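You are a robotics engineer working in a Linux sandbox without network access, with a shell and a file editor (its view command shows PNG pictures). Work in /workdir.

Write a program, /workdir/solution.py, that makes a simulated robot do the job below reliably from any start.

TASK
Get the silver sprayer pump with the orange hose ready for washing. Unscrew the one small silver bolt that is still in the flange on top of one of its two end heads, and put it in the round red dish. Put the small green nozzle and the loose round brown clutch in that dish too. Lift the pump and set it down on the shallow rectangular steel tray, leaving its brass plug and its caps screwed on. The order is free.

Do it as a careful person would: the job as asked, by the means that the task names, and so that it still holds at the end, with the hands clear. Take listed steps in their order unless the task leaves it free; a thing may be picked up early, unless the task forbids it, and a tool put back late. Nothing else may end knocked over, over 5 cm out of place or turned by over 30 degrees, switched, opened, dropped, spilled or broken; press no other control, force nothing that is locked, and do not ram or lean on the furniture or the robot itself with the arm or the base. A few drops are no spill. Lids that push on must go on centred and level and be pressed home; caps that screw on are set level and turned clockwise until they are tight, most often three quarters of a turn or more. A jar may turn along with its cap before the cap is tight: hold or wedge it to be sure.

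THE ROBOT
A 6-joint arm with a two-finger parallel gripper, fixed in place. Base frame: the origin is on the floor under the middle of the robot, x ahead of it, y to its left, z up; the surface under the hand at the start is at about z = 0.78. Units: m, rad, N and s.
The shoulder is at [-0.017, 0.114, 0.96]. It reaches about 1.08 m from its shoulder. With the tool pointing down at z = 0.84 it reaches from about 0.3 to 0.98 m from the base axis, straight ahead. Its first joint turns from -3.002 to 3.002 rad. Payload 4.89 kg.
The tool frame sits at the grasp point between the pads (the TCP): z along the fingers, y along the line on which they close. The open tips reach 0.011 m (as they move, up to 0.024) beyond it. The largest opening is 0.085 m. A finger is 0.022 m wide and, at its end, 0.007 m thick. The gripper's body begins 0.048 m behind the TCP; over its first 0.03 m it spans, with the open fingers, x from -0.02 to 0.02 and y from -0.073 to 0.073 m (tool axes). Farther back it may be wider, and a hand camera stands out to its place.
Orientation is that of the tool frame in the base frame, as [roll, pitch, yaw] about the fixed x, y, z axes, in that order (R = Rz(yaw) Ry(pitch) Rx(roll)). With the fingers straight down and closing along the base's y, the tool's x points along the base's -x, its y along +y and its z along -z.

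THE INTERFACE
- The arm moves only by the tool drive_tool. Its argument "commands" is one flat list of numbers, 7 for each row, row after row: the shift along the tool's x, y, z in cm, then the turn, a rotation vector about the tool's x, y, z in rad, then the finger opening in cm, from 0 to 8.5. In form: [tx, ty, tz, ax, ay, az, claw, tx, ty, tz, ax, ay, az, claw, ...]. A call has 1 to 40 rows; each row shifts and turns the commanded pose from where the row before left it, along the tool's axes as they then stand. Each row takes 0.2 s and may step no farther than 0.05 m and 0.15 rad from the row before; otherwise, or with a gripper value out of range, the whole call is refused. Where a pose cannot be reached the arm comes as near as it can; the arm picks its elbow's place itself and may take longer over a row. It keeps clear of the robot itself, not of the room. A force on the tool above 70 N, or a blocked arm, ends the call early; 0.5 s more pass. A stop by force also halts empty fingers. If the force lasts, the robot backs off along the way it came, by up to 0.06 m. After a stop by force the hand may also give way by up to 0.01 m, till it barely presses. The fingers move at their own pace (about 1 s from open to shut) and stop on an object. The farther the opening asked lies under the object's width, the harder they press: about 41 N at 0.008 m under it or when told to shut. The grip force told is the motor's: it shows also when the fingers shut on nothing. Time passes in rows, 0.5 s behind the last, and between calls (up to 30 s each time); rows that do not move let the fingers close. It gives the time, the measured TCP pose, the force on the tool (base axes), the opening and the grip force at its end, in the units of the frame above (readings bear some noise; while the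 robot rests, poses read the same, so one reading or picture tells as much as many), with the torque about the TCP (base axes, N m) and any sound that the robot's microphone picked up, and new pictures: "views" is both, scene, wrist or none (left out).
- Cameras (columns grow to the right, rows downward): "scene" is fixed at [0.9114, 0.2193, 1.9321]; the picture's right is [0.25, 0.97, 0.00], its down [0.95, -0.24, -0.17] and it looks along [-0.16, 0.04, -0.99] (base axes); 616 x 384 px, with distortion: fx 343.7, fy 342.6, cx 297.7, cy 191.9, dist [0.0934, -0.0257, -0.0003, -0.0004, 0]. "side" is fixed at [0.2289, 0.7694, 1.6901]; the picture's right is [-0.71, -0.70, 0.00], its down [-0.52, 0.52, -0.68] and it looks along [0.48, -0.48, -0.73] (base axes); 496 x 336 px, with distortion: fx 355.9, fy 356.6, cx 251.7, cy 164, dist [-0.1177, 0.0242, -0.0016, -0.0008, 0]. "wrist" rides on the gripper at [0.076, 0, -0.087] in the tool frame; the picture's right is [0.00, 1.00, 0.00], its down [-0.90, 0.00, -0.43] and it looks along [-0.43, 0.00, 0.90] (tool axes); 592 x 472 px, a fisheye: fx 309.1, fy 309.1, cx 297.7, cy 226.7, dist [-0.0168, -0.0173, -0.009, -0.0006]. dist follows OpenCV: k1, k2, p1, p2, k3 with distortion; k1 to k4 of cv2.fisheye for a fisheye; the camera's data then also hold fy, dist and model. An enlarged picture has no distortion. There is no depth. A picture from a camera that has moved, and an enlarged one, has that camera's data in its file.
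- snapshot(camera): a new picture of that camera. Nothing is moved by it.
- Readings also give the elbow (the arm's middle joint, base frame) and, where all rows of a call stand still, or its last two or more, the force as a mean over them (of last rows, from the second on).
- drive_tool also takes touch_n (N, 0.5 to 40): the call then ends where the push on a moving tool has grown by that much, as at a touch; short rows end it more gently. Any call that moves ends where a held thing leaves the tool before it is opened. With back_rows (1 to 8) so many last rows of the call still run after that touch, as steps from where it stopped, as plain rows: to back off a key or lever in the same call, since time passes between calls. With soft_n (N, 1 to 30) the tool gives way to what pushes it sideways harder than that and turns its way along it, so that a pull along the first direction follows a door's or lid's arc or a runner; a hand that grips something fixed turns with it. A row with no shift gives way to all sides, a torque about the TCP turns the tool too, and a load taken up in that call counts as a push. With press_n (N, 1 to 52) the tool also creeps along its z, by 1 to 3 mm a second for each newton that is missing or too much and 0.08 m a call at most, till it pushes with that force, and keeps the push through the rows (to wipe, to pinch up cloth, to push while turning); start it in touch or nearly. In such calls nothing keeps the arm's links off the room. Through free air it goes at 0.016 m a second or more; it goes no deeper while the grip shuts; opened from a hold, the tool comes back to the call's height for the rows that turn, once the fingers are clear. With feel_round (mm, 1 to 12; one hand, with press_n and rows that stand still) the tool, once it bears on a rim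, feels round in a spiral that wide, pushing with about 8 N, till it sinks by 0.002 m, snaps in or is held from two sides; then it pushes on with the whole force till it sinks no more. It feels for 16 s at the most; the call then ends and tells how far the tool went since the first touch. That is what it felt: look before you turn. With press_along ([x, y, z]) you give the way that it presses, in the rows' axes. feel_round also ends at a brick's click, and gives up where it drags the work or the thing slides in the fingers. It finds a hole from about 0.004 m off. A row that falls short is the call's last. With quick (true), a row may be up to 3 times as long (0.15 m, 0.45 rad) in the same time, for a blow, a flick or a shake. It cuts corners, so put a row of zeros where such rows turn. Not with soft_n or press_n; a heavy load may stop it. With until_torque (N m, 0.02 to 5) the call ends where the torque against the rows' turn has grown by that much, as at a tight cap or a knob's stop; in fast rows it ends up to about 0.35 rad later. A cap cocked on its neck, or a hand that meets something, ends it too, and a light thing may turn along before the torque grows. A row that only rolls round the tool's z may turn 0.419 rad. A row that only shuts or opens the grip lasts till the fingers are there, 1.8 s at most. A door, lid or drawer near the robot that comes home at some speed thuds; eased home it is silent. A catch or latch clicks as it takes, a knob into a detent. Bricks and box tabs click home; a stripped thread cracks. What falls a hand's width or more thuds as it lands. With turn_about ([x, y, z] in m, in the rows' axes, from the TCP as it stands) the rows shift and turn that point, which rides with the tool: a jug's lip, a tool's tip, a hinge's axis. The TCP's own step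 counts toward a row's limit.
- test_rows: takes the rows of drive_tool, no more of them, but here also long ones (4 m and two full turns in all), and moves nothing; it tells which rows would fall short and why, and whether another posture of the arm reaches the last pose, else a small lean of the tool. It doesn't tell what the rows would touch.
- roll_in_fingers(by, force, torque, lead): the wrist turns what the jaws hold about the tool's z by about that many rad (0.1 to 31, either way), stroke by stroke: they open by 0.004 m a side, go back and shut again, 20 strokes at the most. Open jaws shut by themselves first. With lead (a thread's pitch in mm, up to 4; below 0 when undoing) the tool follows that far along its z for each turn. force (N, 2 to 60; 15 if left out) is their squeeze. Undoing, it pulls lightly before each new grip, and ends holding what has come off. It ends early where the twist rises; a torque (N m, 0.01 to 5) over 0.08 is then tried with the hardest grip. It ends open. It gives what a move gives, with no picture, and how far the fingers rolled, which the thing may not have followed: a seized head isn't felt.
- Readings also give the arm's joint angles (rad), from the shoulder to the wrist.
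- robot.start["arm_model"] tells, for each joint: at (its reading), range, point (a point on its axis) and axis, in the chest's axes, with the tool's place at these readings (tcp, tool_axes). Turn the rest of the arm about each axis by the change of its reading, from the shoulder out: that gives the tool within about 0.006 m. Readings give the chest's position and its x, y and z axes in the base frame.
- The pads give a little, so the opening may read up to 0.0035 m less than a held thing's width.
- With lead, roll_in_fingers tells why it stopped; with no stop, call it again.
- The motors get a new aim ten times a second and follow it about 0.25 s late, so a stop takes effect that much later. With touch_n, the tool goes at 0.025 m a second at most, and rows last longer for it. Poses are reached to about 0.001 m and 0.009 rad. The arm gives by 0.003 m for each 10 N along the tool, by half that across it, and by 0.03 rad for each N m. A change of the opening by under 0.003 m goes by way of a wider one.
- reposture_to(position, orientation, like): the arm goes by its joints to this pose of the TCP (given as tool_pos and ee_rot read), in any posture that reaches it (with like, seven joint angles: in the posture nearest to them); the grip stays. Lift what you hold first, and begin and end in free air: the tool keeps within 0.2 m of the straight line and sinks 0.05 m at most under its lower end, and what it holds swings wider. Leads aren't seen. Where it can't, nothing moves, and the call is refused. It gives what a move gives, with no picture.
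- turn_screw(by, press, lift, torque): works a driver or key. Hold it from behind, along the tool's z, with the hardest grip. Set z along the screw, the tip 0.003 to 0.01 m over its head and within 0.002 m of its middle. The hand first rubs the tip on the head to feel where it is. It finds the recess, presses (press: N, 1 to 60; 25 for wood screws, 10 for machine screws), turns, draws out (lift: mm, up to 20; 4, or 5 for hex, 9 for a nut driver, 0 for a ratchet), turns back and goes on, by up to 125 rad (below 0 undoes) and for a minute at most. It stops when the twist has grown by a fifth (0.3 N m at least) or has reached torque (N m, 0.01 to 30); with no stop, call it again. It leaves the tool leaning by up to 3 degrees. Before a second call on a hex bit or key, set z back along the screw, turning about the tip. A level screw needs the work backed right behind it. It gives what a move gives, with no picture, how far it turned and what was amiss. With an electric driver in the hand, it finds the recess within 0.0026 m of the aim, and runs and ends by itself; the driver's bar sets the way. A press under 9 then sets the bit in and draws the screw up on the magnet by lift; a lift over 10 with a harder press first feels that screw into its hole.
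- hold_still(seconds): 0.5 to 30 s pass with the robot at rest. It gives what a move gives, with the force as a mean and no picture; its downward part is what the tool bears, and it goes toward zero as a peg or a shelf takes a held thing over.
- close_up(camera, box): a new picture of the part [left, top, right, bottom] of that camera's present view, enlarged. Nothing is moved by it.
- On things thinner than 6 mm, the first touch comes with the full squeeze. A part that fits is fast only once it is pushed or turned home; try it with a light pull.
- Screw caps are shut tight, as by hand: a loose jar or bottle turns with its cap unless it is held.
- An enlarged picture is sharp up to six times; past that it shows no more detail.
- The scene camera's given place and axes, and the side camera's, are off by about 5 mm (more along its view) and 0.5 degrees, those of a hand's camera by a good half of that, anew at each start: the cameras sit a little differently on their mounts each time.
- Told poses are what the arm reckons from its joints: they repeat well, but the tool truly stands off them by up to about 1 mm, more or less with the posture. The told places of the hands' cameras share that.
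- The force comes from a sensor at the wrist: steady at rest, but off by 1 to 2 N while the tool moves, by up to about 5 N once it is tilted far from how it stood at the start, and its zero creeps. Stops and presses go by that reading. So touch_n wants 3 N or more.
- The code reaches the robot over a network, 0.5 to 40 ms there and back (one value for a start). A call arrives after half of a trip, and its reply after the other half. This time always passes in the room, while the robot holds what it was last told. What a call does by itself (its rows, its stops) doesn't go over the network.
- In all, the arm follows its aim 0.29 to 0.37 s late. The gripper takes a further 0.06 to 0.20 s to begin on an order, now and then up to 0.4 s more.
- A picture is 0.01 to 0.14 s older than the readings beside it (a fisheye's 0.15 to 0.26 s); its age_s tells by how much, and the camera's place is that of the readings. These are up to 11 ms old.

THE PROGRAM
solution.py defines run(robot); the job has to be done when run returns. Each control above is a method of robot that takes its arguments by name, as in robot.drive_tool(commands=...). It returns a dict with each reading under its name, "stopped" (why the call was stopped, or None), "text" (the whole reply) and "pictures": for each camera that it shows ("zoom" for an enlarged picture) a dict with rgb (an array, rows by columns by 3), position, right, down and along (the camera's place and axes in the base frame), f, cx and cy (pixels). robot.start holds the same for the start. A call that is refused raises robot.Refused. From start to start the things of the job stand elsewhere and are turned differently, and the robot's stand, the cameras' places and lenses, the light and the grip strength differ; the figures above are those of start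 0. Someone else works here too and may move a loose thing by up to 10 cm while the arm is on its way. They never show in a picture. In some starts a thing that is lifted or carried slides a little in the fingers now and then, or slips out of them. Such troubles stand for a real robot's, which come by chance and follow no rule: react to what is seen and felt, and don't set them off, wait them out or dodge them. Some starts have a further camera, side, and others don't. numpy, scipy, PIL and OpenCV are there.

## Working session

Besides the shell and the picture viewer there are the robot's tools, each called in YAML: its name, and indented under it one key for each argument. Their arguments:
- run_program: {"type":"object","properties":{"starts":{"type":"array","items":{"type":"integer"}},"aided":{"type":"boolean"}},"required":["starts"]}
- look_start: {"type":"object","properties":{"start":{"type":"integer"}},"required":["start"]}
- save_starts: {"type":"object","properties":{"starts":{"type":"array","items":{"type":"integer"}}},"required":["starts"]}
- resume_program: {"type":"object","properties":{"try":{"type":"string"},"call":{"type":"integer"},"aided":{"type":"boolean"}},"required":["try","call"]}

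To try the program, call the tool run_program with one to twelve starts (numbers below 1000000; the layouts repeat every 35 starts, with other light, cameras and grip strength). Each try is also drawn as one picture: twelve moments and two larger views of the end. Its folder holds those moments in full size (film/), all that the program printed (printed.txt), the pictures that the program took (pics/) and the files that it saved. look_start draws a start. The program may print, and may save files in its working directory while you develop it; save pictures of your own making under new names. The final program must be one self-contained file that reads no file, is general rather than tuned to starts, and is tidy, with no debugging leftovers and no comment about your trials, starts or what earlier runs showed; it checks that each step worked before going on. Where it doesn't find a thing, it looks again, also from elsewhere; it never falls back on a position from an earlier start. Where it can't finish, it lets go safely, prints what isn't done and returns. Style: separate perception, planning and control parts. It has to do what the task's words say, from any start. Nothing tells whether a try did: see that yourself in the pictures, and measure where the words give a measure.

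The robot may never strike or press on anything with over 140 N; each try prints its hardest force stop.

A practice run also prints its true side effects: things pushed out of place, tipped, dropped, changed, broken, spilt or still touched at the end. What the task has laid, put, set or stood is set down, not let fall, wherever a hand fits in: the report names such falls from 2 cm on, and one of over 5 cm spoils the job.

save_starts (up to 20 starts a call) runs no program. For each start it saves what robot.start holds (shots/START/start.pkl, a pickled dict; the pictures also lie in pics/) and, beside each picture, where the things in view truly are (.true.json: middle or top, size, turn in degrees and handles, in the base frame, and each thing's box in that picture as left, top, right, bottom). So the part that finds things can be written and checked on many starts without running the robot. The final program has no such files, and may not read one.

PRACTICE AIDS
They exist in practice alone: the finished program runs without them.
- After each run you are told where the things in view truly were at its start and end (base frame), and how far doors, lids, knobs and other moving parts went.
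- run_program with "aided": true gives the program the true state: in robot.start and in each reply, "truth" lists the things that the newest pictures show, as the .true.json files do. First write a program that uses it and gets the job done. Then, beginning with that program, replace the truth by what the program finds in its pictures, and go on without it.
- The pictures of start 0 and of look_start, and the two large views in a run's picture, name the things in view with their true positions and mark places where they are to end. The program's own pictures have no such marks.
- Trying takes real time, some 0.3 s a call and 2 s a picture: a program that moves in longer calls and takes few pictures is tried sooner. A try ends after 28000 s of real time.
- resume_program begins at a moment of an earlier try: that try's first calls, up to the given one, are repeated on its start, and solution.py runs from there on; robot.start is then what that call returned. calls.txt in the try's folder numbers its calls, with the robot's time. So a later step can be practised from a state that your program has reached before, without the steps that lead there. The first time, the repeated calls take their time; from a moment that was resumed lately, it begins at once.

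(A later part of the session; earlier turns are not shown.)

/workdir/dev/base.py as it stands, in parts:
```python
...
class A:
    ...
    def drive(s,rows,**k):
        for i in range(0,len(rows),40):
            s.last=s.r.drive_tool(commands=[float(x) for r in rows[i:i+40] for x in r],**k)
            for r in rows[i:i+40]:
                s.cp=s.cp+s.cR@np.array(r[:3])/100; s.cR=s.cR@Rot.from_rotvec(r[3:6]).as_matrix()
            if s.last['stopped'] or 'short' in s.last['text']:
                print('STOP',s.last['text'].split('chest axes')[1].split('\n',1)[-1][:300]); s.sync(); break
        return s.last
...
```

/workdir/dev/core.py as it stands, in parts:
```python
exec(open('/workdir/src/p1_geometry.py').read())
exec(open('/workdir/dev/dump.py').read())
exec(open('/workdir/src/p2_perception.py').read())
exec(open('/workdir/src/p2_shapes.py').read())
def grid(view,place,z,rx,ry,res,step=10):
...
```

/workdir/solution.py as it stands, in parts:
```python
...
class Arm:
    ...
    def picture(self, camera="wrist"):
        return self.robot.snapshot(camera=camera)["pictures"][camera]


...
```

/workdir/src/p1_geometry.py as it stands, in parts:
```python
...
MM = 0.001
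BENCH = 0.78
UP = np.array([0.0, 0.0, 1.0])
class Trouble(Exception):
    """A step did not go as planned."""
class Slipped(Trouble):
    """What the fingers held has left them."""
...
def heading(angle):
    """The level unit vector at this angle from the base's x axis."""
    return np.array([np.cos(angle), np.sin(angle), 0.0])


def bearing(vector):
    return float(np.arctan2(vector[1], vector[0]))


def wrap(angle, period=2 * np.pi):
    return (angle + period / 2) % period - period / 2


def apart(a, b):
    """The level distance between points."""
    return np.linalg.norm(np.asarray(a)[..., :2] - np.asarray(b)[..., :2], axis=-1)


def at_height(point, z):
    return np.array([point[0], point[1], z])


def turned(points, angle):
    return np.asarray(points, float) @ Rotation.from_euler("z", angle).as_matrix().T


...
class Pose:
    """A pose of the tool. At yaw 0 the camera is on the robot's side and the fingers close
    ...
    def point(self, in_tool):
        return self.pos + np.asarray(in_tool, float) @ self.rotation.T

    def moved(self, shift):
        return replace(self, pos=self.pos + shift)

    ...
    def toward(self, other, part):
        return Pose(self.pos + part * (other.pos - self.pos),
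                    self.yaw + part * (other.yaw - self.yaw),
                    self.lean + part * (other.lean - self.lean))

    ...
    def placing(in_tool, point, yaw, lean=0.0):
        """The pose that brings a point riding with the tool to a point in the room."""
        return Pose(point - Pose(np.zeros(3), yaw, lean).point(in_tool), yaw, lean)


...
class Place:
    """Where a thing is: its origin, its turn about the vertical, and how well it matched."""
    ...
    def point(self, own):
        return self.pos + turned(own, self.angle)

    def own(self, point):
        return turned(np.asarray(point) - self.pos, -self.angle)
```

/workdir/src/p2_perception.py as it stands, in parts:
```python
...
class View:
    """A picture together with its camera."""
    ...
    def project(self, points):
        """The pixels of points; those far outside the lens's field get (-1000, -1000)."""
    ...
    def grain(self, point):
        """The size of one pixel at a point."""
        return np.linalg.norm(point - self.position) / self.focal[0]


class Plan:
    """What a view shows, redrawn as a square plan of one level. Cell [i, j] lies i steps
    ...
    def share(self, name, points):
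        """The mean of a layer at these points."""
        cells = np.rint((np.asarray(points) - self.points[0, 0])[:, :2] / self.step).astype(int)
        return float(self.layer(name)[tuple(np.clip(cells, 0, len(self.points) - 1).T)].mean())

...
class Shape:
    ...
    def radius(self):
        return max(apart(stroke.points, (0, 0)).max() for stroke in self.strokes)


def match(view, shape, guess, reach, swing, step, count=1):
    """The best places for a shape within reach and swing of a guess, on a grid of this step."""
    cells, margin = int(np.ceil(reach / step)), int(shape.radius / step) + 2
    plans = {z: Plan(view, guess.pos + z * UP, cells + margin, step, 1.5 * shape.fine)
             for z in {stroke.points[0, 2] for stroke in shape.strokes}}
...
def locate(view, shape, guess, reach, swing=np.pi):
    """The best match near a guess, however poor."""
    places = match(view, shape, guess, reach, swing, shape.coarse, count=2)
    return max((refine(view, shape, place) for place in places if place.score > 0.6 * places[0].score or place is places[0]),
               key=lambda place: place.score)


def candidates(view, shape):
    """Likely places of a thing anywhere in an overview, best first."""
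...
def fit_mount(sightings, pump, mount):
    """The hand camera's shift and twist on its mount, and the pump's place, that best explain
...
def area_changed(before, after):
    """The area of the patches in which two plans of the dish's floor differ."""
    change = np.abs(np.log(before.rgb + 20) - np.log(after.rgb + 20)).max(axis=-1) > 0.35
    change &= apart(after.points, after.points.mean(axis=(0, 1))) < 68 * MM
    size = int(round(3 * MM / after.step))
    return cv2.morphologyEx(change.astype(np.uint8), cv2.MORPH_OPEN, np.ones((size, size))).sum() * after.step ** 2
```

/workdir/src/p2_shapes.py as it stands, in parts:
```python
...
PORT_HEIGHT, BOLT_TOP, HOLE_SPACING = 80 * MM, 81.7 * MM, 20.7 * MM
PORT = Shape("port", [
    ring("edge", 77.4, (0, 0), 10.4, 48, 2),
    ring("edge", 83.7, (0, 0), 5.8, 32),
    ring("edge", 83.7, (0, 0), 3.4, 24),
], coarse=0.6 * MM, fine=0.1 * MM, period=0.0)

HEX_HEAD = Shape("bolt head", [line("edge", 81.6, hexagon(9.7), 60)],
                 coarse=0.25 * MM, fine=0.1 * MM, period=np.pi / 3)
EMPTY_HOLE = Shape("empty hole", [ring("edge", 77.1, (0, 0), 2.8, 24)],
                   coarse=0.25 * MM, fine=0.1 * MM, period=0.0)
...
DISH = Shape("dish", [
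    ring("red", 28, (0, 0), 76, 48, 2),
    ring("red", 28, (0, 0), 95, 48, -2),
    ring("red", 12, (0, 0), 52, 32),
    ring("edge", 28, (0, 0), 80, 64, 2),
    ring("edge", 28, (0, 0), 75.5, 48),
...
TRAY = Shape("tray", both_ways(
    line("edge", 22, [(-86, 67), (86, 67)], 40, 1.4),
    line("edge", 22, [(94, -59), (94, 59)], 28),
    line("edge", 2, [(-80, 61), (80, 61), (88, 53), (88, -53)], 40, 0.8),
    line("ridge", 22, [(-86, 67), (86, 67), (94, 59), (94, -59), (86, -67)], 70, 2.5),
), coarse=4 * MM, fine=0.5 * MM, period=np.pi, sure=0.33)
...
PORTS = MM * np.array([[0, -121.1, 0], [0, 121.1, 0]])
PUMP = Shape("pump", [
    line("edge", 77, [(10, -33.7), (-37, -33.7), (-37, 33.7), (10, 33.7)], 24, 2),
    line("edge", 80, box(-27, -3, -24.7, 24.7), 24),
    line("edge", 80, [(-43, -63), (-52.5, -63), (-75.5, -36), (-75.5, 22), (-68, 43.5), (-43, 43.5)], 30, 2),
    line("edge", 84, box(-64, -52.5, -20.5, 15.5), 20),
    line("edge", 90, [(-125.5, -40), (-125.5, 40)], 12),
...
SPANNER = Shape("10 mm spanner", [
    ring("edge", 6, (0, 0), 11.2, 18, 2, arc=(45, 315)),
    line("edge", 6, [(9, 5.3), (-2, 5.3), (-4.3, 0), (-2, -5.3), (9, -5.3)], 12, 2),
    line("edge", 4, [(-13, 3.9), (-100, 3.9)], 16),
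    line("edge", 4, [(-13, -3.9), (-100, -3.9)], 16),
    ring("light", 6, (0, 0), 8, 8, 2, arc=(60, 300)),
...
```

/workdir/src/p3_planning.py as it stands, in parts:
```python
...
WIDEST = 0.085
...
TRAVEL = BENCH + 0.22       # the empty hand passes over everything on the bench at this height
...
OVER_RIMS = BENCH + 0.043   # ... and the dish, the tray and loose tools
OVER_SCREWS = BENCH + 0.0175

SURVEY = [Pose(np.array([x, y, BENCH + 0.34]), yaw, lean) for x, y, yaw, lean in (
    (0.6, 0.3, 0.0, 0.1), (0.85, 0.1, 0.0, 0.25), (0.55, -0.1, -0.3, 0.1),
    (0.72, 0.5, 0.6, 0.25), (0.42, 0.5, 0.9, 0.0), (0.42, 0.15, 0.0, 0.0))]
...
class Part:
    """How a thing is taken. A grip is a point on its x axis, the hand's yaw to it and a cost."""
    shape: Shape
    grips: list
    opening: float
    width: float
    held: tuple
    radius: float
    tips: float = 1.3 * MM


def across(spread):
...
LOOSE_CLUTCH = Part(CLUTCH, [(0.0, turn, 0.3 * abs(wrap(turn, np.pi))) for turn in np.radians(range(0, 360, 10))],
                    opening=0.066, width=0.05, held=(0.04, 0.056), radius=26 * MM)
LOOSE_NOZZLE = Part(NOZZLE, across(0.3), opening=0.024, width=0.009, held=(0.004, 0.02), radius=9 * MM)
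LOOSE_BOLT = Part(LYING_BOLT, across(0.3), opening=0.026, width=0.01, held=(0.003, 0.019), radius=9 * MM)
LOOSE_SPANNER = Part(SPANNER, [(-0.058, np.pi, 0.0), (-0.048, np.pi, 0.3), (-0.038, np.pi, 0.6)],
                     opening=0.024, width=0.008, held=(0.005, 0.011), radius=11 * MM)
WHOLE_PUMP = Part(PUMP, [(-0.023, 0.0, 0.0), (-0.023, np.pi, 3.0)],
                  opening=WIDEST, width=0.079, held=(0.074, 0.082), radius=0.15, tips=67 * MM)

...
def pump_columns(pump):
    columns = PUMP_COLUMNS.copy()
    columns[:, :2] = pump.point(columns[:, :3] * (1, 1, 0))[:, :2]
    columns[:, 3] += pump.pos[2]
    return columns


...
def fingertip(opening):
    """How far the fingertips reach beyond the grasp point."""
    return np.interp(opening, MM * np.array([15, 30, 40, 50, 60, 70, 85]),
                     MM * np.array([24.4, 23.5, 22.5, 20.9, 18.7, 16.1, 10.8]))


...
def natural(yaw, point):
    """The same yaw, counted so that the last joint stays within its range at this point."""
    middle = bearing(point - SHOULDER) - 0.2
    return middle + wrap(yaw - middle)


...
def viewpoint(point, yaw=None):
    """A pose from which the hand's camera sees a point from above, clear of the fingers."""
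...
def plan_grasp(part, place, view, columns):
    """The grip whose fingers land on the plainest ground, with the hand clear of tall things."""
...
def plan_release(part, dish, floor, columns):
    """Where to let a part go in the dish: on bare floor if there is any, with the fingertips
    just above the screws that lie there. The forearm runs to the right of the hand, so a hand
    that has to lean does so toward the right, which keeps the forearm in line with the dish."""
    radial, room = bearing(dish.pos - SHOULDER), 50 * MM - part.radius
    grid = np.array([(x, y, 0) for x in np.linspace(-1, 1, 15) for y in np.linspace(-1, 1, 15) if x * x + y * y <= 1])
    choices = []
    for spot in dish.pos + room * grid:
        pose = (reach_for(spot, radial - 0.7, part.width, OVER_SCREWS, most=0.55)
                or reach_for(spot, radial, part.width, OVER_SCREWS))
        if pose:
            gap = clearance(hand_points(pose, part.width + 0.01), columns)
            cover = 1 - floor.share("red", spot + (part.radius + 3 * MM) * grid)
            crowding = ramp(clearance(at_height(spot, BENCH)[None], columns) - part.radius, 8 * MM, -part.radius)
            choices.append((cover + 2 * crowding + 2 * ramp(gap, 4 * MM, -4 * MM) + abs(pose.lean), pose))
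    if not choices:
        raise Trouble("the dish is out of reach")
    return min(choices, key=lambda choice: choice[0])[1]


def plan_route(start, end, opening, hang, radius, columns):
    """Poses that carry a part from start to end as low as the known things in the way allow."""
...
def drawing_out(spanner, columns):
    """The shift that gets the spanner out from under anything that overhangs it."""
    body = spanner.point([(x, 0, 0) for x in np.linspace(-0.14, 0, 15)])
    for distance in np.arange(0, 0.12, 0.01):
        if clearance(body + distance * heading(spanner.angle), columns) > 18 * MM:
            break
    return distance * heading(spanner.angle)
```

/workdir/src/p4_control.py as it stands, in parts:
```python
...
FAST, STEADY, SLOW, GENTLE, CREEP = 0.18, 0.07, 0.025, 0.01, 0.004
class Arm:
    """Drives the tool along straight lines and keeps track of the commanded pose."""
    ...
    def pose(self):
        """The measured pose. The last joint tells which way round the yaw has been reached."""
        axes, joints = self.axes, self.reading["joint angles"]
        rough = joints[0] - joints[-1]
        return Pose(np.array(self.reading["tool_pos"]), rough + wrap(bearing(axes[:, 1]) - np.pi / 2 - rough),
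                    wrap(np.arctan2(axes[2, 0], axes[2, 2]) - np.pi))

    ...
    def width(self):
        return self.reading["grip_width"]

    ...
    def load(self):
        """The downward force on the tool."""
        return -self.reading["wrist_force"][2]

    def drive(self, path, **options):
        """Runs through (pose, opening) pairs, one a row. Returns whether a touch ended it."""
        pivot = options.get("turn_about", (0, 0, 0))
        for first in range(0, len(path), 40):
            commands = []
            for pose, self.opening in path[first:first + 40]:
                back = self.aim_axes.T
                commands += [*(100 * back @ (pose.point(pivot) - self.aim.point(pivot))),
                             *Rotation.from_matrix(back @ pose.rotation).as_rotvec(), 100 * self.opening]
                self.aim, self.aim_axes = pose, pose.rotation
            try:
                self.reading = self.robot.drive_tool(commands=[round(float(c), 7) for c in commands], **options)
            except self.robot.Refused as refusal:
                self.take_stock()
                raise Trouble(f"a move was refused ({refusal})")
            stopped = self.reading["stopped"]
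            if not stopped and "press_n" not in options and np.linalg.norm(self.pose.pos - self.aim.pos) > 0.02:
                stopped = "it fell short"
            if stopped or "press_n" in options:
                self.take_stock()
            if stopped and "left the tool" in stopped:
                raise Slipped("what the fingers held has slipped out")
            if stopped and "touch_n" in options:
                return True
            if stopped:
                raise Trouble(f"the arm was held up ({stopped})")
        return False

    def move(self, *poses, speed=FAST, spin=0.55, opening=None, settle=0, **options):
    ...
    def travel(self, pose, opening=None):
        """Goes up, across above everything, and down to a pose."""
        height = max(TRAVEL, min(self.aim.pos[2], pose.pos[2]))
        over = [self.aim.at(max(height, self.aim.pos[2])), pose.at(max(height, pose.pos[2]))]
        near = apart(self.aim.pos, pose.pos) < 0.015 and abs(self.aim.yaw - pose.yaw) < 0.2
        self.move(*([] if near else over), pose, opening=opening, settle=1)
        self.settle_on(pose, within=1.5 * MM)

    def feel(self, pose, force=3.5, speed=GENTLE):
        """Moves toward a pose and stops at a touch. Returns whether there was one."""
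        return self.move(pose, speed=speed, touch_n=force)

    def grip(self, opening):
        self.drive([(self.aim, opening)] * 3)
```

```bash
cd /workdir; python3 - <<'EOF'
import re
p='src/p2_perception.py'; s=open(p).read()
s=s.replace('''        return max(apart(stroke.points, (0, 0)).max() for stroke in self.strokes)
''','''        return max(apart(stroke.points, (0, 0)).max() for stroke in self.strokes)

    @cached_property
    def middle(self):
        points = np.vstack([stroke.points for stroke in self.strokes])
        return (points.min(axis=0) + points.max(axis=0)) / 2
''')
open(p,'w').write(s)
p='src/p2_shapes.py'; s=open(p).read()
s=s.replace("], coarse=0.6 * MM, fine=0.1 * MM, period=0.0)","], coarse=0.6 * MM, fine=0.1 * MM, period=0.0, sure=0.35)")
open(p,'w').write(s)
EOF
cat > src/p2_scout.py <<'EOF'


class Scout:
    """Takes pictures, finds things in them and remembers where it saw them last."""

    def __init__(self, robot, arm):
        self.robot, self.arm = robot, arm
        self.balance = View(robot.start["pictures"]["wrist"]).balance
        self.mount = np.zeros(6)
        self.known = {}

    def hand_view(self, picture):
        return View(picture, self.arm.axes @ self.mount[:3], self.arm.axes @ self.mount[3:], self.balance)

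    def look(self):
        return self.hand_view(self.robot.snapshot(camera="wrist")["pictures"]["wrist"])

    def enlarge(self, view, point, radius):
        """The surroundings of a point in the present view, enlarged if that is worth while."""
        half, size = max(49, radius / view.grain(point)), np.array(view.rgb.shape[1::-1])
        if half > 0.35 * size.min():
            return view
        middle = np.clip(view.project(point), half, size - half)
        corners = [int(value) for value in (*(middle - half), *(middle + half))]
        return self.hand_view(self.robot.close_up(camera="wrist", box=corners)["pictures"]["zoom"])

    def measure(self, view, shape, guess, reach=8 * MM, swing=0.3):
        """The exact place of a thing that should be close to a guess."""
        radius = shape.radius - apart(shape.middle, (0, 0)) + reach + 10 * MM
        return locate(self.enlarge(view, guess.point(shape.middle), radius), shape, guess, reach, swing)

    def inspect(self, shape, guess):
        """Looks from above for a thing that may have been moved a little way from a guess."""
        for _ in range(3):
            self.arm.travel(viewpoint(guess.point(shape.middle)))
            view = self.look()
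            place = locate(view, shape, guess, SHOVE)
            if apart(place.pos, guess.pos) < 0.05 or place.score < 0.6 * shape.sure:
                break
            guess = place
        return view, self.measure(view, shape, place)

    def guesses(self, shape):
        if shape.name in self.known:
            yield self.known[shape.name]
        for pose in SURVEY:
            yield from candidates(View(self.robot.snapshot(camera="scene")["pictures"]["scene"]), shape)[:1]
            self.arm.travel(pose)
            yield from candidates(self.look(), shape)

    def find(self, shape):
        """A view of a thing from above, and its place."""
        for guess in self.guesses(shape):
            view, place = self.inspect(shape, at_bench(guess))
            if place.score >= shape.sure:
                self.known[shape.name] = place
                return view, place
        raise Trouble(f"the {shape.name} is nowhere to be seen")

    def sight_port(self, view, pump, port):
        close = self.enlarge(view, pump.point(port) + PORT_HEIGHT * UP, 35 * MM)
        seen = locate(close, PORT, Place(pump.point(port)), 10 * MM)
        if seen.score < PORT.sure:
            raise Trouble("a port of the pump is not where it was expected")
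        return self.arm.axes, close, seen, port

    def study_flanges(self):
        """The pump's place and that of its bolt, whose x points away from the port beside it.
        Seeing that port from opposite sides also tells how the camera sits on its mount."""
        pump = self.find(PUMP)[1]
        self.arm.travel(viewpoint(pump.pos + PORT_HEIGHT * UP, pump.angle))
        view = self.look()
        sightings, holes = [self.sight_port(view, pump, port) for port in PORTS], []
        for _, close, seen, port in sightings:
            for side in (1, -1):
                hole = Place(seen.pos + side * HOLE_SPACING * heading(pump.angle))
                filled = locate(close, HEX_HEAD, hole, 4 * MM).score - locate(close, EMPTY_HOLE, hole, 2 * MM).score
                holes.append((filled, side, port))
        filled, side, port = max(holes, key=lambda hole: hole[0])
        for turn in (np.pi / 2, -np.pi / 2):
            spot = at_height(pump.point(port), BENCH + 0.16)
            self.arm.travel(Pose(spot, natural(pump.angle + turn, spot)), WIDEST)
            sightings.append(self.sight_port(self.look(), pump, port))
        self.mount, pump = fit_mount(sightings, pump, self.mount)
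        self.known[PUMP.name] = pump
        bolt = Place(pump.point(port + (side * HOLE_SPACING, 0, 0)), pump.angle + np.arccos(side), filled)
        return pump, replace(bolt, angle=natural(bolt.angle, bolt.pos))

    def flats(self, bolt, rise=0.0):
        """The direction in which one flat of the bolt's head faces."""
        spot = at_height(bolt.pos, BENCH + 0.15 + rise)
        self.arm.travel(Pose(spot, natural(bolt.angle - np.pi / 2, spot)), 0.05)
        return self.measure(self.look(), HEX_HEAD, bolt.raised(rise), 2 * MM, np.pi).angle
EOF
python3 - <<'EOF'
p='/workdir/src/p1_geometry.py'; s=open(p).read()
s=s.replace('''        return turned(np.asarray(point) - self.pos, -self.angle)
''','''        return turned(np.asarray(point) - self.pos, -self.angle)

    def at(self, z):
        return replace(self, pos=at_height(self.pos, z))

    def carrying(self, pose, other, period=2 * np.pi):
        """Where a pose that rides with the thing comes to when the thing is at another place."""
        other = replace(other, angle=self.angle + wrap(other.angle - self.angle, period))
        return replace(pose, pos=other.point(self.own(pose.pos)), yaw=pose.yaw + other.angle - self.angle)

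    def carried(self, start, end):
        """Where the thing comes to when an upright hand takes it from one pose to another."""
        turn = end.yaw - start.yaw
        return replace(self, pos=end.pos + turned(self.pos - start.pos, turn), angle=self.angle + turn)
''')
open(p,'w').write(s)
p='/workdir/src/p2_scout.py'; s=open(p).read()
s=s.replace("at_bench(guess)","guess.at(BENCH)").replace("bolt.raised(rise)","bolt.at(BENCH + rise)")
open(p,'w').write(s)
p='/workdir/src/p3_planning.py'; s=open(p).read()
s=s.replace('''OVER_SCREWS = BENCH + 0.0175
''','''OVER_SCREWS = BENCH + 0.0175
SHOVE = 0.13                # a thing is sought this far round the place where it was
''')
s+='''

# The bolt's head sits a little off the middle of the pads, to keep them clear of the port.
PIVOT = np.array([3 * MM, 0.0, 0.0])
PITCH, BOLT_LENGTH, OFF_THE_HEAD = 1 * MM, 13 * MM, 16 * MM
SIXTH = np.pi / 3


def on_bolt(bolt, turn, height):
    return Pose.placing(PIVOT, at_height(bolt.pos, height), bolt.angle + turn)


def square_on(bolt, flats, least):
    """The first turn of the hand, from the least one on, that lays the pads on two flats."""
    return least + (flats - SIXTH / 2 - bolt.angle - least) % SIXTH


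def stroke(bolt, height, before, start, end):
    """Rows that open the fingers, go back from one turn to the start, and twist the head to the end."""
    def swing(first, last, opening):
        turns = np.linspace(first, last, int(np.ceil(abs(last - first) / 0.27)) + 1)
        return [(on_bolt(bolt, turn, height), opening) for turn in (*turns, last, last)]

    return swing(before, start, OFF_THE_HEAD) + swing(start, end, 0.0)


def spanner_line(pump, bolt, flats, sweep):
    """The direction in which to push the spanner's jaw onto the head, so that the handle sweeps
    beyond the pump's end, rather on the side away from the port."""
    outward = heading(pump.angle + np.pi / 2) * np.sign(pump.own(bolt.pos)[1]) + 0.27 * heading(bolt.angle)
    middle = bearing(-outward) - sweep / 2
    return middle + wrap(flats + np.pi / 2 - middle, SIXTH)


def plan_setting(pump, tray):
    """Where the pump stands in the tray: its feet lengthwise on the floor, its heads over the sides."""
    angle = pump.angle + wrap(tray.angle - pump.angle, np.pi)
    return Place(at_height(tray.pos, pump.pos[2]) + 37 * MM * heading(angle), angle)
'''
open(p,'w').write(s)
p='/workdir/src/p4_control.py'; s=open(p).read()
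s=s.replace("self.move(*([] if near else over), pose, opening=opening, settle=1)","self.move(*([] if near else over), pose, opening=opening, settle=2)")
open(p,'w').write(s)
EOF
cat > src/p5_job.py <<'EOF'


# ======================================================================================
# The job
# ======================================================================================

TRIES = 6
HOVER = 0.06


class Job:
    """The steps of the job. Each checks its own result and may be begun afresh after trouble."""

    def __init__(self, robot):
        self.arm = Arm(robot)
        self.scout = Scout(robot, self.arm)
        self.holding = None
        self.in_dish = []
        self.bolt_is_out = False

    def attempt(self, what, step):
        for _ in range(TRIES):
            try:
                step()
                return True
            except Trouble as trouble:
                print(f"While trying to {what}: {trouble}.")
                self.let_go(slipped=isinstance(trouble, Slipped))
        print(f"Not done: {what}.")
        return False

    def let_go(self, slipped=False):
        """Sets down what the hand may hold, notes where, and goes up."""
        arm, part, self.holding = self.arm, self.holding, None
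        try:
            if part:
                self.scout.known[part.shape.name] = Place(at_height(arm.pose.pos, BENCH))
                if not slipped:
                    arm.feel(arm.aim.at(BENCH), force=4 + part.weight / 2, speed=SLOW)
        except Trouble:
            pass
        for _ in range(2):
            try:
                arm.grip(min(max(arm.width + 10 * MM, arm.opening), WIDEST))
                return arm.move(arm.aim.at(max(TRAVEL, arm.aim.pos[2])), speed=STEADY)
            except Trouble:
                continue

    def obstacles(self, part):
        pump = self.scout.known.get(PUMP.name)
        return pump_columns(pump) if pump and part is not WHOLE_PUMP else np.zeros((0, 4))

    # ---- Taking and carrying ----

    def take(self, part, view, place):
        """Grips a thing. Returns where it lay."""
        arm = self.arm
        grasp = plan_grasp(part, place, view, self.obstacles(part))
        arm.travel(grasp.moved(HOVER * UP), part.opening)
        seen = self.scout.measure(self.scout.look(), part.shape, place)
        if seen.score < 0.7 * part.shape.sure:
            raise Trouble(f"the {part.shape.name} is no longer where it was")
        grasp = place.carrying(grasp, seen, np.pi)
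        arm.move(grasp.moved(HOVER * UP), speed=SLOW)
        if arm.feel(grasp.moved(6 * MM * UP), speed=SLOW) or arm.feel(grasp) and arm.pose.pos[2] > grasp.pos[2] + 3 * MM:
            raise Trouble(f"the fingers met something beside the {part.shape.name}")
        arm.move(grasp.at(max(grasp.pos[2], arm.pose.pos[2] + 0.5 * MM * bool(arm.reading["stopped"]))), speed=GENTLE)
        arm.grip(0.0)
        self.check_grip(part)
        self.holding = part
        return seen

    def check_grip(self, part):
        if not part.held[0] <= self.arm.width <= part.held[1]:
            raise Slipped(f"the fingers do not hold the {part.shape.name}")

    def carry(self, part, *poses, speed=SLOW):
        if self.arm.move(*poses, speed=speed, spin=0.25, settle=2, touch_n=8 + part.weight / 4):
            return False
        self.check_grip(part)
        return True

    def carry_across(self, part, end, hang):
        """Carries a thing low over the bench, and higher where it brushes against something."""
        arm = self.arm
        for extra in (0.0, 0.03, 0.07):
            route = plan_route(arm.aim, end.moved(extra * UP), part.width, hang, part.radius, self.obstacles(part))
            if self.carry(part, arm.aim.at(max(route[0].pos[2], arm.aim.pos[2])), *route, end):
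                return
            arm.move(arm.aim.moved(-10 * MM * heading(bearing(end.pos - arm.aim.pos))), speed=SLOW)
        raise Trouble(f"the way is blocked for the {part.shape.name}")

    # ---- The dish ----

    def view_dish(self):
        view, dish = self.scout.find(DISH)
        return dish, Plan(view, dish.pos + 6 * MM * UP, 80, 1 * MM)

    def deliver(self, part, dish, floor, hang):
        """Sets the thing in the hand down in the dish, and checks that it has arrived."""
        arm, laid = self.arm, [(*(dish.pos + spot)[:2], radius, BENCH + 0.016) for spot, radius in self.in_dish]
        release = plan_release(part, dish, floor, np.array(laid).reshape(-1, 4))
        for _ in range(3):
            self.carry_across(part, release.moved((OVER_RIMS - OVER_SCREWS + hang - fingertip(part.width)) * UP), hang)
            seen = locate(self.scout.look(), DISH, dish, SHOVE)
            if apart(seen.pos, dish.pos) < 10 * MM:
                break
            dish = self.scout.known[DISH.name] = seen
            release = plan_release(part, dish, None, np.zeros((0, 4)))
        arm.feel(release, force=3)
        self.check_grip(part)
        spot = arm.pose.point((0, 0, fingertip(part.width))) - dish.pos
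        arm.grip(arm.width + 8 * MM)
        self.holding = None
        self.scout.known[part.shape.name] = Place(at_height(dish.pos + spot, BENCH))
        arm.move(arm.aim.moved(0.03 * UP), speed=SLOW)
        if area_changed(floor, self.view_dish()[1]) < 0.4 * part.radius ** 2:
            raise Trouble(f"the {part.shape.name} is not seen in the dish")
        self.in_dish.append((spot, part.radius))

    def put_in_dish(self, part):
        dish, floor = self.view_dish()
        view, place = self.scout.find(part.shape)
        if apart(place.pos, dish.pos) > 65 * MM:
            self.take(part, view, place)
            self.deliver(part, dish, floor, fingertip(part.width) + part.tips)

    # ---- The bolt ----

    def put_bolt_in_dish(self):
        if self.bolt_is_out:
            return self.put_in_dish(LOOSE_BOLT)
        dish, floor = self.view_dish()
        pump, bolt = self.scout.study_flanges()
        top = self.touch_bolt(bolt)
        if not self.loosen_by_hand(bolt, top):
            self.loosen_with_spanner(pump, bolt, top)
        self.unscrew(bolt, top)
        self.deliver(LOOSE_BOLT, dish, floor, fingertip(0) + BOLT_LENGTH)

    def touch_bolt(self, bolt):
        """The height of the tool at which the shut fingers touch the bolt's top."""
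        above = on_bolt(bolt, 0, BENCH + BOLT_TOP + fingertip(0) + 12 * MM).moved(3 * MM * heading(bolt.angle))
        self.arm.travel(above, 0.0)
        if not self.arm.feel(above.moved(-14.5 * MM * UP), force=3, speed=CREEP):
            raise Trouble("the bolt's head is not felt")
        top = self.arm.pose.pos[2]
        self.arm.move(above, speed=SLOW)
        return top

    def head_flats(self, bolt, top):
        return self.scout.flats(bolt, max(0.0, top - fingertip(0) - BENCH - BOLT_TOP))

    def straddle(self, bolt, turn, top):
        """Lowers the open fingers round the bolt's head. Returns their height."""
        pose = on_bolt(bolt, turn, top - 4.6 * MM)
        self.arm.travel(pose.moved(12 * MM * UP), OFF_THE_HEAD)
        if self.arm.feel(pose, speed=CREEP) and self.arm.pose.pos[2] > pose.pos[2] + 1.5 * MM:
            raise Trouble("the fingers do not get round the bolt's head")
        self.arm.move(pose, speed=GENTLE, settle=1)
        return pose.pos[2]

    def loosen_by_hand(self, bolt, top):
        """Whether the bolt follows the fingers through its first, tight, half of a sixth."""
        flats, gained = self.head_flats(bolt, top), 0.0
        while gained < SIXTH / 2:
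            start = square_on(bolt, flats, -0.7)
            turn = min(0.7, 0.7 - start)
            height = self.straddle(bolt, start, top)
            self.arm.drive(stroke(bolt, height, start, start, start + turn), turn_about=list(PIVOT))
            self.arm.grip(OFF_THE_HEAD)
            before, flats = flats, self.head_flats(bolt, top)
            followed = wrap(flats - before - turn / 2, SIXTH) + turn / 2
            if followed < 0.35 * turn:
                return False
            gained += followed
        return True

    def unscrew(self, bolt, top):
        """Turns the bolt a sixth at a time until it comes away in the fingers."""
        arm = self.arm
        turn = start = square_on(bolt, self.head_flats(bolt, top), -SIXTH / 2)
        height = self.straddle(bolt, start, top)
        rest = arm.load
        for _ in range(int(6 * BOLT_LENGTH / PITCH)):
            rows = stroke(bolt, height, turn, start, SIXTH / 2)
            height += PITCH * (SIXTH / 2 - start) / (2 * np.pi)
            turn, start = SIXTH / 2, -SIXTH / 2
            held = on_bolt(bolt, turn, height)
            arm.drive(rows + [(held.moved(2 * MM * UP), 0.0)] * 5, turn_about=list(PIVOT))
            if not 8 * MM < arm.width < 13 * MM:
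                raise Trouble("the fingers have lost the bolt's head")
            if arm.load - rest < 1.5 and not arm.feel(held.moved(BOLT_LENGTH * UP), force=3, speed=CREEP):
                self.bolt_is_out, self.holding = True, LOOSE_BOLT
                return self.check_grip(LOOSE_BOLT)
            arm.move(held, speed=SLOW, settle=1)
        raise Trouble("the bolt does not come out")

    def loosen_with_spanner(self, pump, bolt, top):
        """Borrows the spanner from the bench to break the bolt loose."""
        arm, flats = self.arm, self.head_flats(bolt, top)
        home = self.take(LOOSE_SPANNER, *self.scout.find(SPANNER))
        grasp = arm.aim
        clear = 4 * MM * UP + drawing_out(home, pump_columns(pump))
        level = top - 2.4 * MM
        if not self.carry(LOOSE_SPANNER, grasp.moved(4 * MM * UP), grasp.moved(clear), grasp.moved(clear).at(level)):
            raise Trouble("the spanner is caught")
        spanner = self.spanner_in_hand(home.carried(grasp, arm.aim))
        held_at = arm.aim
        for _ in range(3):
            self.pull_spanner(spanner, held_at, bolt, spanner_line(pump, bolt, flats, 0.75), 0.75)
            spanner, held_at = self.spanner_in_hand(spanner.carried(held_at, arm.aim)), arm.aim
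            before, flats = flats, self.scout.measure(self.scout.look(), HEX_HEAD, bolt, 2 * MM, np.pi).angle
            if abs(wrap(flats - before, SIXTH)) > 0.15:
                break
        back = spanner.carrying(held_at, home).at(grasp.pos[2])
        self.carry(LOOSE_SPANNER, back.moved(clear).at(level), back.moved(clear), back.moved(4 * MM * UP))
        arm.feel(arm.aim.at(back.pos[2]), force=3, speed=CREEP)
        arm.grip(LOOSE_SPANNER.opening)
        self.holding = None
        arm.move(arm.aim.moved(0.03 * UP), speed=SLOW)

    def spanner_in_hand(self, expected):
        seen = self.scout.measure(self.scout.look(), SPANNER, expected, 12 * MM)
        if seen.score < 0.6 * SPANNER.sure:
            raise Trouble("the spanner's jaw is not seen in the hand")
        return seen

    def pull_spanner(self, spanner, held_at, bolt, line, sweep):
        """Pushes the jaw onto the head along a line, turns it by a sweep and draws it off."""
        arm, jaw = self.arm, (spanner.pos - held_at.pos) * (1, 1, 0) @ held_at.rotation
        centre = at_height(bolt.pos, held_at.pos[2])
        seated = Pose.placing(jaw, centre, natural(line + held_at.yaw - spanner.angle, bolt.pos))
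        self.carry(LOOSE_SPANNER, seated.moved(-35 * MM * heading(line)), seated.moved(-16 * MM * heading(line)))
        for wiggle in (0, 1, -1, 1.5, -1.5, 0.5, -0.5, 0):
            left = (seated.pos - arm.pose.pos) @ heading(line)
            if left < 2.5 * MM:
                break
            aside = seated.moved(wiggle * MM * heading(line + np.pi / 2) - left * heading(line))
            arm.drive([(arm.aim.toward(aside, row / 5), 0.0) for row in range(1, 6)],
                      press_n=3, press_along=list(heading(line) @ seated.rotation))
        else:
            sweep = 0.0
        pivot = (centre - arm.pose.pos) * (1, 1, 0) @ arm.aim.rotation
        turns = (*np.linspace(0, sweep, 16), sweep, sweep - 0.05 * bool(sweep))
        arm.drive([(Pose.placing(pivot, centre, seated.yaw + turn), 0.0) for turn in turns])
        arm.move(arm.aim.moved(-35 * MM * heading(line + turns[-1])), speed=GENTLE, settle=2)

    # ---- The pump ----

    def set_pump_in_tray(self):
        arm, tray = self.arm, self.scout.find(TRAY)[1]
        pump = self.take(WHOLE_PUMP, *self.scout.find(PUMP))
        grasp, rest = arm.aim, arm.load
        lifted = grasp.moved(0.045 * UP)
        arm.move(lifted, speed=GENTLE, settle=3)
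        if arm.load - rest < WHOLE_PUMP.weight / 2:
            raise Trouble("the pump has not come up")
        over = pump.carrying(lifted, plan_setting(pump, tray))
        lengthwise = heading(pump.angle + np.pi / 2)
        self.carry(WHOLE_PUMP, lifted.moved(np.clip((over.pos - lifted.pos) @ lengthwise, -0.08, 0.08) * lengthwise), over)
        self.scout.look()
        arm.feel(over.at(grasp.pos[2] - 5 * MM), force=16)
        arm.grip(WIDEST)
        self.holding = None
        arm.move(arm.aim.moved(0.05 * UP), speed=SLOW)
        self.scout.known[PUMP.name] = plan_setting(pump, tray)
        self.scout.find(PUMP)


def run(robot):
    job = Job(robot)
    job.attempt("look the pump over", job.scout.study_flanges)
    job.attempt("put the clutch in the dish", lambda: job.put_in_dish(LOOSE_CLUTCH))
    job.attempt("put the nozzle in the dish", lambda: job.put_in_dish(LOOSE_NOZZLE))
    job.attempt("unscrew the bolt and put it in the dish", job.put_bolt_in_dish)
    job.attempt("set the pump in the tray", job.set_pump_in_tray)
    job.let_go()
EOF
python3 - <<'EOF'
p='/workdir/src/p3_planning.py'; s=open(p).read()
s=s.replace('''    tips: float = 1.3 * MM
''','''    tips: float = 1.3 * MM
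    weight: float = 0.0
''').replace("radius=0.15, tips=67 * MM)","radius=0.15, tips=67 * MM, weight=22.0)")
s=s.replace('''            cover = 1 - floor.share("red", spot + (part.radius + 3 * MM) * grid)''','''            cover = 1 - floor.share("red", spot + (part.radius + 3 * MM) * grid) if floor else 0''')
open(p,'w').write(s)
EOF
cat > dev/trace.py <<'EOF'


# ---- dev trace ----
import pickle, time, traceback
np.set_printoptions(precision=1, suppress=True, linewidth=220)
_LOG = open("log.txt", "w"); _DEPTH = [0]; _ARM = []; _VIEWS = []
def _f(x):
    if isinstance(x, Place): return "P(%.1f %.1f %.1f a%.1f s%.2f)" % (*(x.pos * 1000), np.degrees(x.angle), x.score)
    if isinstance(x, Pose): return "T(%.1f %.1f %.1f y%.1f l%.1f)" % (*(x.pos * 1000), np.degrees(x.yaw), np.degrees(x.lean))
    if isinstance(x, Shape): return x.name
    if isinstance(x, Part): return x.shape.name
    if isinstance(x, View): return "V%s" % getattr(x, "n", "")
    if isinstance(x, (tuple, list)): return "[" + " ".join(_f(y) for y in x[:6]) + "]"
    if isinstance(x, (float, np.floating)): return "%.4g" % x
    if isinstance(x, np.ndarray): return str(x * 1000) if x.size < 7 else "arr"
    if isinstance(x, (int, str, bool, np.bool_)) or x is None: return str(x)
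    return ""
def _log(*a):
    _LOG.write("%6.1f %s%s\n" % (_ARM[0].reading["t"] if _ARM else 0, " " * _DEPTH[0], " ".join(map(str, a)))); _LOG.flush()
def _wrap(owner, name, enter=False):
    fn = getattr(owner, name) if owner else globals()[name]
    def w(*a, **k):
        if enter: _log(">", name, *map(_f, a))
        _DEPTH[0] += 1; t = time.process_time()
        try: r = fn(*a, **k)
        except Exception as e:
            _DEPTH[0] -= 1; _log("!", name, repr(e)[:200]); raise
        _DEPTH[0] -= 1
        if not enter or r is not None: _log(name, *([] if enter else map(_f, a)), "->", _f(r), "(%.1fs)" % (time.process_time() - t) if time.process_time() - t > 2 and not enter else "")
        return r
    setattr(owner, name, w) if owner else globals().__setitem__(name, w)
for _n in "locate candidates fit_mount area_changed plan_grasp plan_release".split(): _wrap(None, _n)
for _n in "find study_flanges flats".split(): _wrap(Scout, _n, True)
for _n in [n for n in vars(Job) if not n.startswith("_") and n not in ("obstacles", "check_grip", "attempt", "head_flats", "view_dish")]: _wrap(Job, _n, True)
_hv = Scout.hand_view
def _hand_view(self, picture):
    v = _hv(self, picture); v.n = len(_VIEWS)
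    _VIEWS.append(dict(picture={k: x for k, x in picture.items() if k != "rgb"}, shift=self.arm.axes @ self.mount[:3], twist=self.arm.axes @ self.mount[3:], balance=self.balance, pose=(self.arm.pose.pos, self.arm.pose.yaw, self.arm.pose.lean), t=self.arm.reading["t"], width=self.arm.width))
    cv2.imwrite("V%03d.jpg" % v.n, v.rgb[..., ::-1], [cv2.IMWRITE_JPEG_QUALITY, 97]); pickle.dump(_VIEWS, open("views.pkl", "wb"))
    return v
Scout.hand_view = _hand_view
class _Robot:
    def __init__(self, robot):
        self.r, self.Refused, self.n = robot, robot.Refused, 0
        self.start = dict(robot.start)
        if "wrist" not in (self.start.get("pictures") or {}): self.start["pictures"] = robot.snapshot(camera="wrist")["pictures"]
    def __getattr__(self, name):
        def call(**k):
            r = getattr(self.r, name)(**k); self.n += 1
            if name == "drive_tool":
                extra = " | ".join(r["text"].split("chest axes")[-1].split("\n")[1:])[:160]
                _log(". #%d rows %d %s -> %s F%s Mz %.2f w%.1f %s" % (self.n, len(k["commands"]) // 7, ",".join(x[:5] for x in k if x != "commands"), np.array(r["tool_pos"]) * 1000, np.array(r["wrist_force"]), r["moment"][2], r["grip_width"] * 1000, (r["stopped"] or "")[:90] or extra))
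            return r
        return call
_ai = Arm.__init__
def _arm_init(self, robot): _ai(self, robot); _ARM[:] = [self]
Arm.__init__ = _arm_init
_run = run
def run(robot):
    try: _run(_Robot(robot))
    except Exception: _log(traceback.format_exc()); raise
EOF
cat > build.sh <<'EOF'
#!/bin/bash
# build.sh [dev] [extra]
cd /workdir
cat src/p1_geometry.py src/p2_perception.py src/p2_shapes.py src/p2_scout.py src/p3_planning.py src/p4_control.py src/p5_job.py > solution.py
[ -n "$2" ] && cat $2 >> solution.py
[ "$1" = dev ] && cat dev/trace.py >> solution.py
python3 -m py_compile solution.py && python3 -m pyflakes solution.py 2>/dev/null; true
EOF
chmod +x build.sh; ./build.sh dev; cd /tmp && python3 -c "exec(open('/workdir/solution.py').read())"
```

```text
(no output)
```

run_program:
  starts: [0]

```text
start 0: the program ran to its end; ended at 622 s after 259 calls; force stops 0; side effects: none; picture: runs/025_start0/film.png
truly, at the start (base frame, m): red tank lid middle [0.989, 0.058, 0.794], turned 54.0 degrees; sprayer pump middle [0.77, 0.525, 0.825], turned -82.0 degrees; steel parts tray middle [0.45, 0.28, 0.791], turned -90.0 degrees; loose clutch middle [0.646, 0.37, 0.785], turned -90.0 degrees; short T-spanner middle [0.544, 0.56, 0.786], turned 18.0 degrees; clutch drum middle [0.693, 0.514, 0.825], turned to 0.0 degrees (shut 0.0, open 360.0); clutch rotor middle [0.425, 0.725, 0.84], turned to -0.0 degrees (shut 0.0, open 360.0); stripped engine middle [0.451, 0.747, 0.844], turned -90.0 degrees
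truly, at the end (base frame, m): green nozzle middle [0.992, 0.032, 0.788], turned 144.0 degrees; red tank lid middle [0.989, 0.058, 0.794], turned 54.0 degrees; right head's rear bolt hole middle [0.571, 0.338, 0.85], turned -1.0 degrees; sprayer pump middle [0.449, 0.282, 0.827], turned -1.0 degrees; steel parts tray middle [0.45, 0.28, 0.791], turned -90.0 degrees; loose clutch middle [0.978, 0.079, 0.796], turned -126.0 degrees; drain plug middle [0.45, 0.336, 0.866], turned -1.0 degrees; grease cup middle [0.543, 0.273, 0.835], turned 179.0 degrees; clutch drum middle [0.448, 0.205, 0.829], turned to -0.0 degrees (shut 0.0, open 360.0); oil cap middle [0.45, 0.37, 0.829], turned -1.0 degrees; grease cup middle [0.355, 0.276, 0.835], turned 179.0 degrees; small screwdriver middle [0.595, 0.099, 0.786], turned 162.0 degrees; 10 mm spanner middle [0.729, 0.382, 0.783], turned -92.0 degrees; short T-spanner middle [0.544, 0.56, 0.786], turned 18.0 degrees; blue rag middle [0.72, 0.117, 0.793]; 4.5 mm T-handle hex key middle [0.666, 0.018, 0.785], turned -80.0 degrees
truly, parts that move: clutch drum turns from 0 (shut) to 360 (open) degrees: 0 at the start, -0.1 to 0 on the way, -0 at the end; clutch rotor turns from 0 (shut) to 360 (open) degrees: -0 at the start, -0 to -0 on the way, 0 at the end; primer bulb slides from 0 (shut) to 6 (open) mm: -0 at the start, -0 to -0 on the way, -0 at the end; choke lever turns from 0 (shut) to 60 (open) degrees: 0 at the start, 0 to 0 on the way, 0 at the end; starter handle slides from 0 (shut) to 450 (open) mm: -0 at the start, -0 to -0 on the way, -0 at the end
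While trying to put the clutch in the dish: the fingers do not hold the clutch.
While trying to set the pump in the tray: what the fingers held has slipped out.
```

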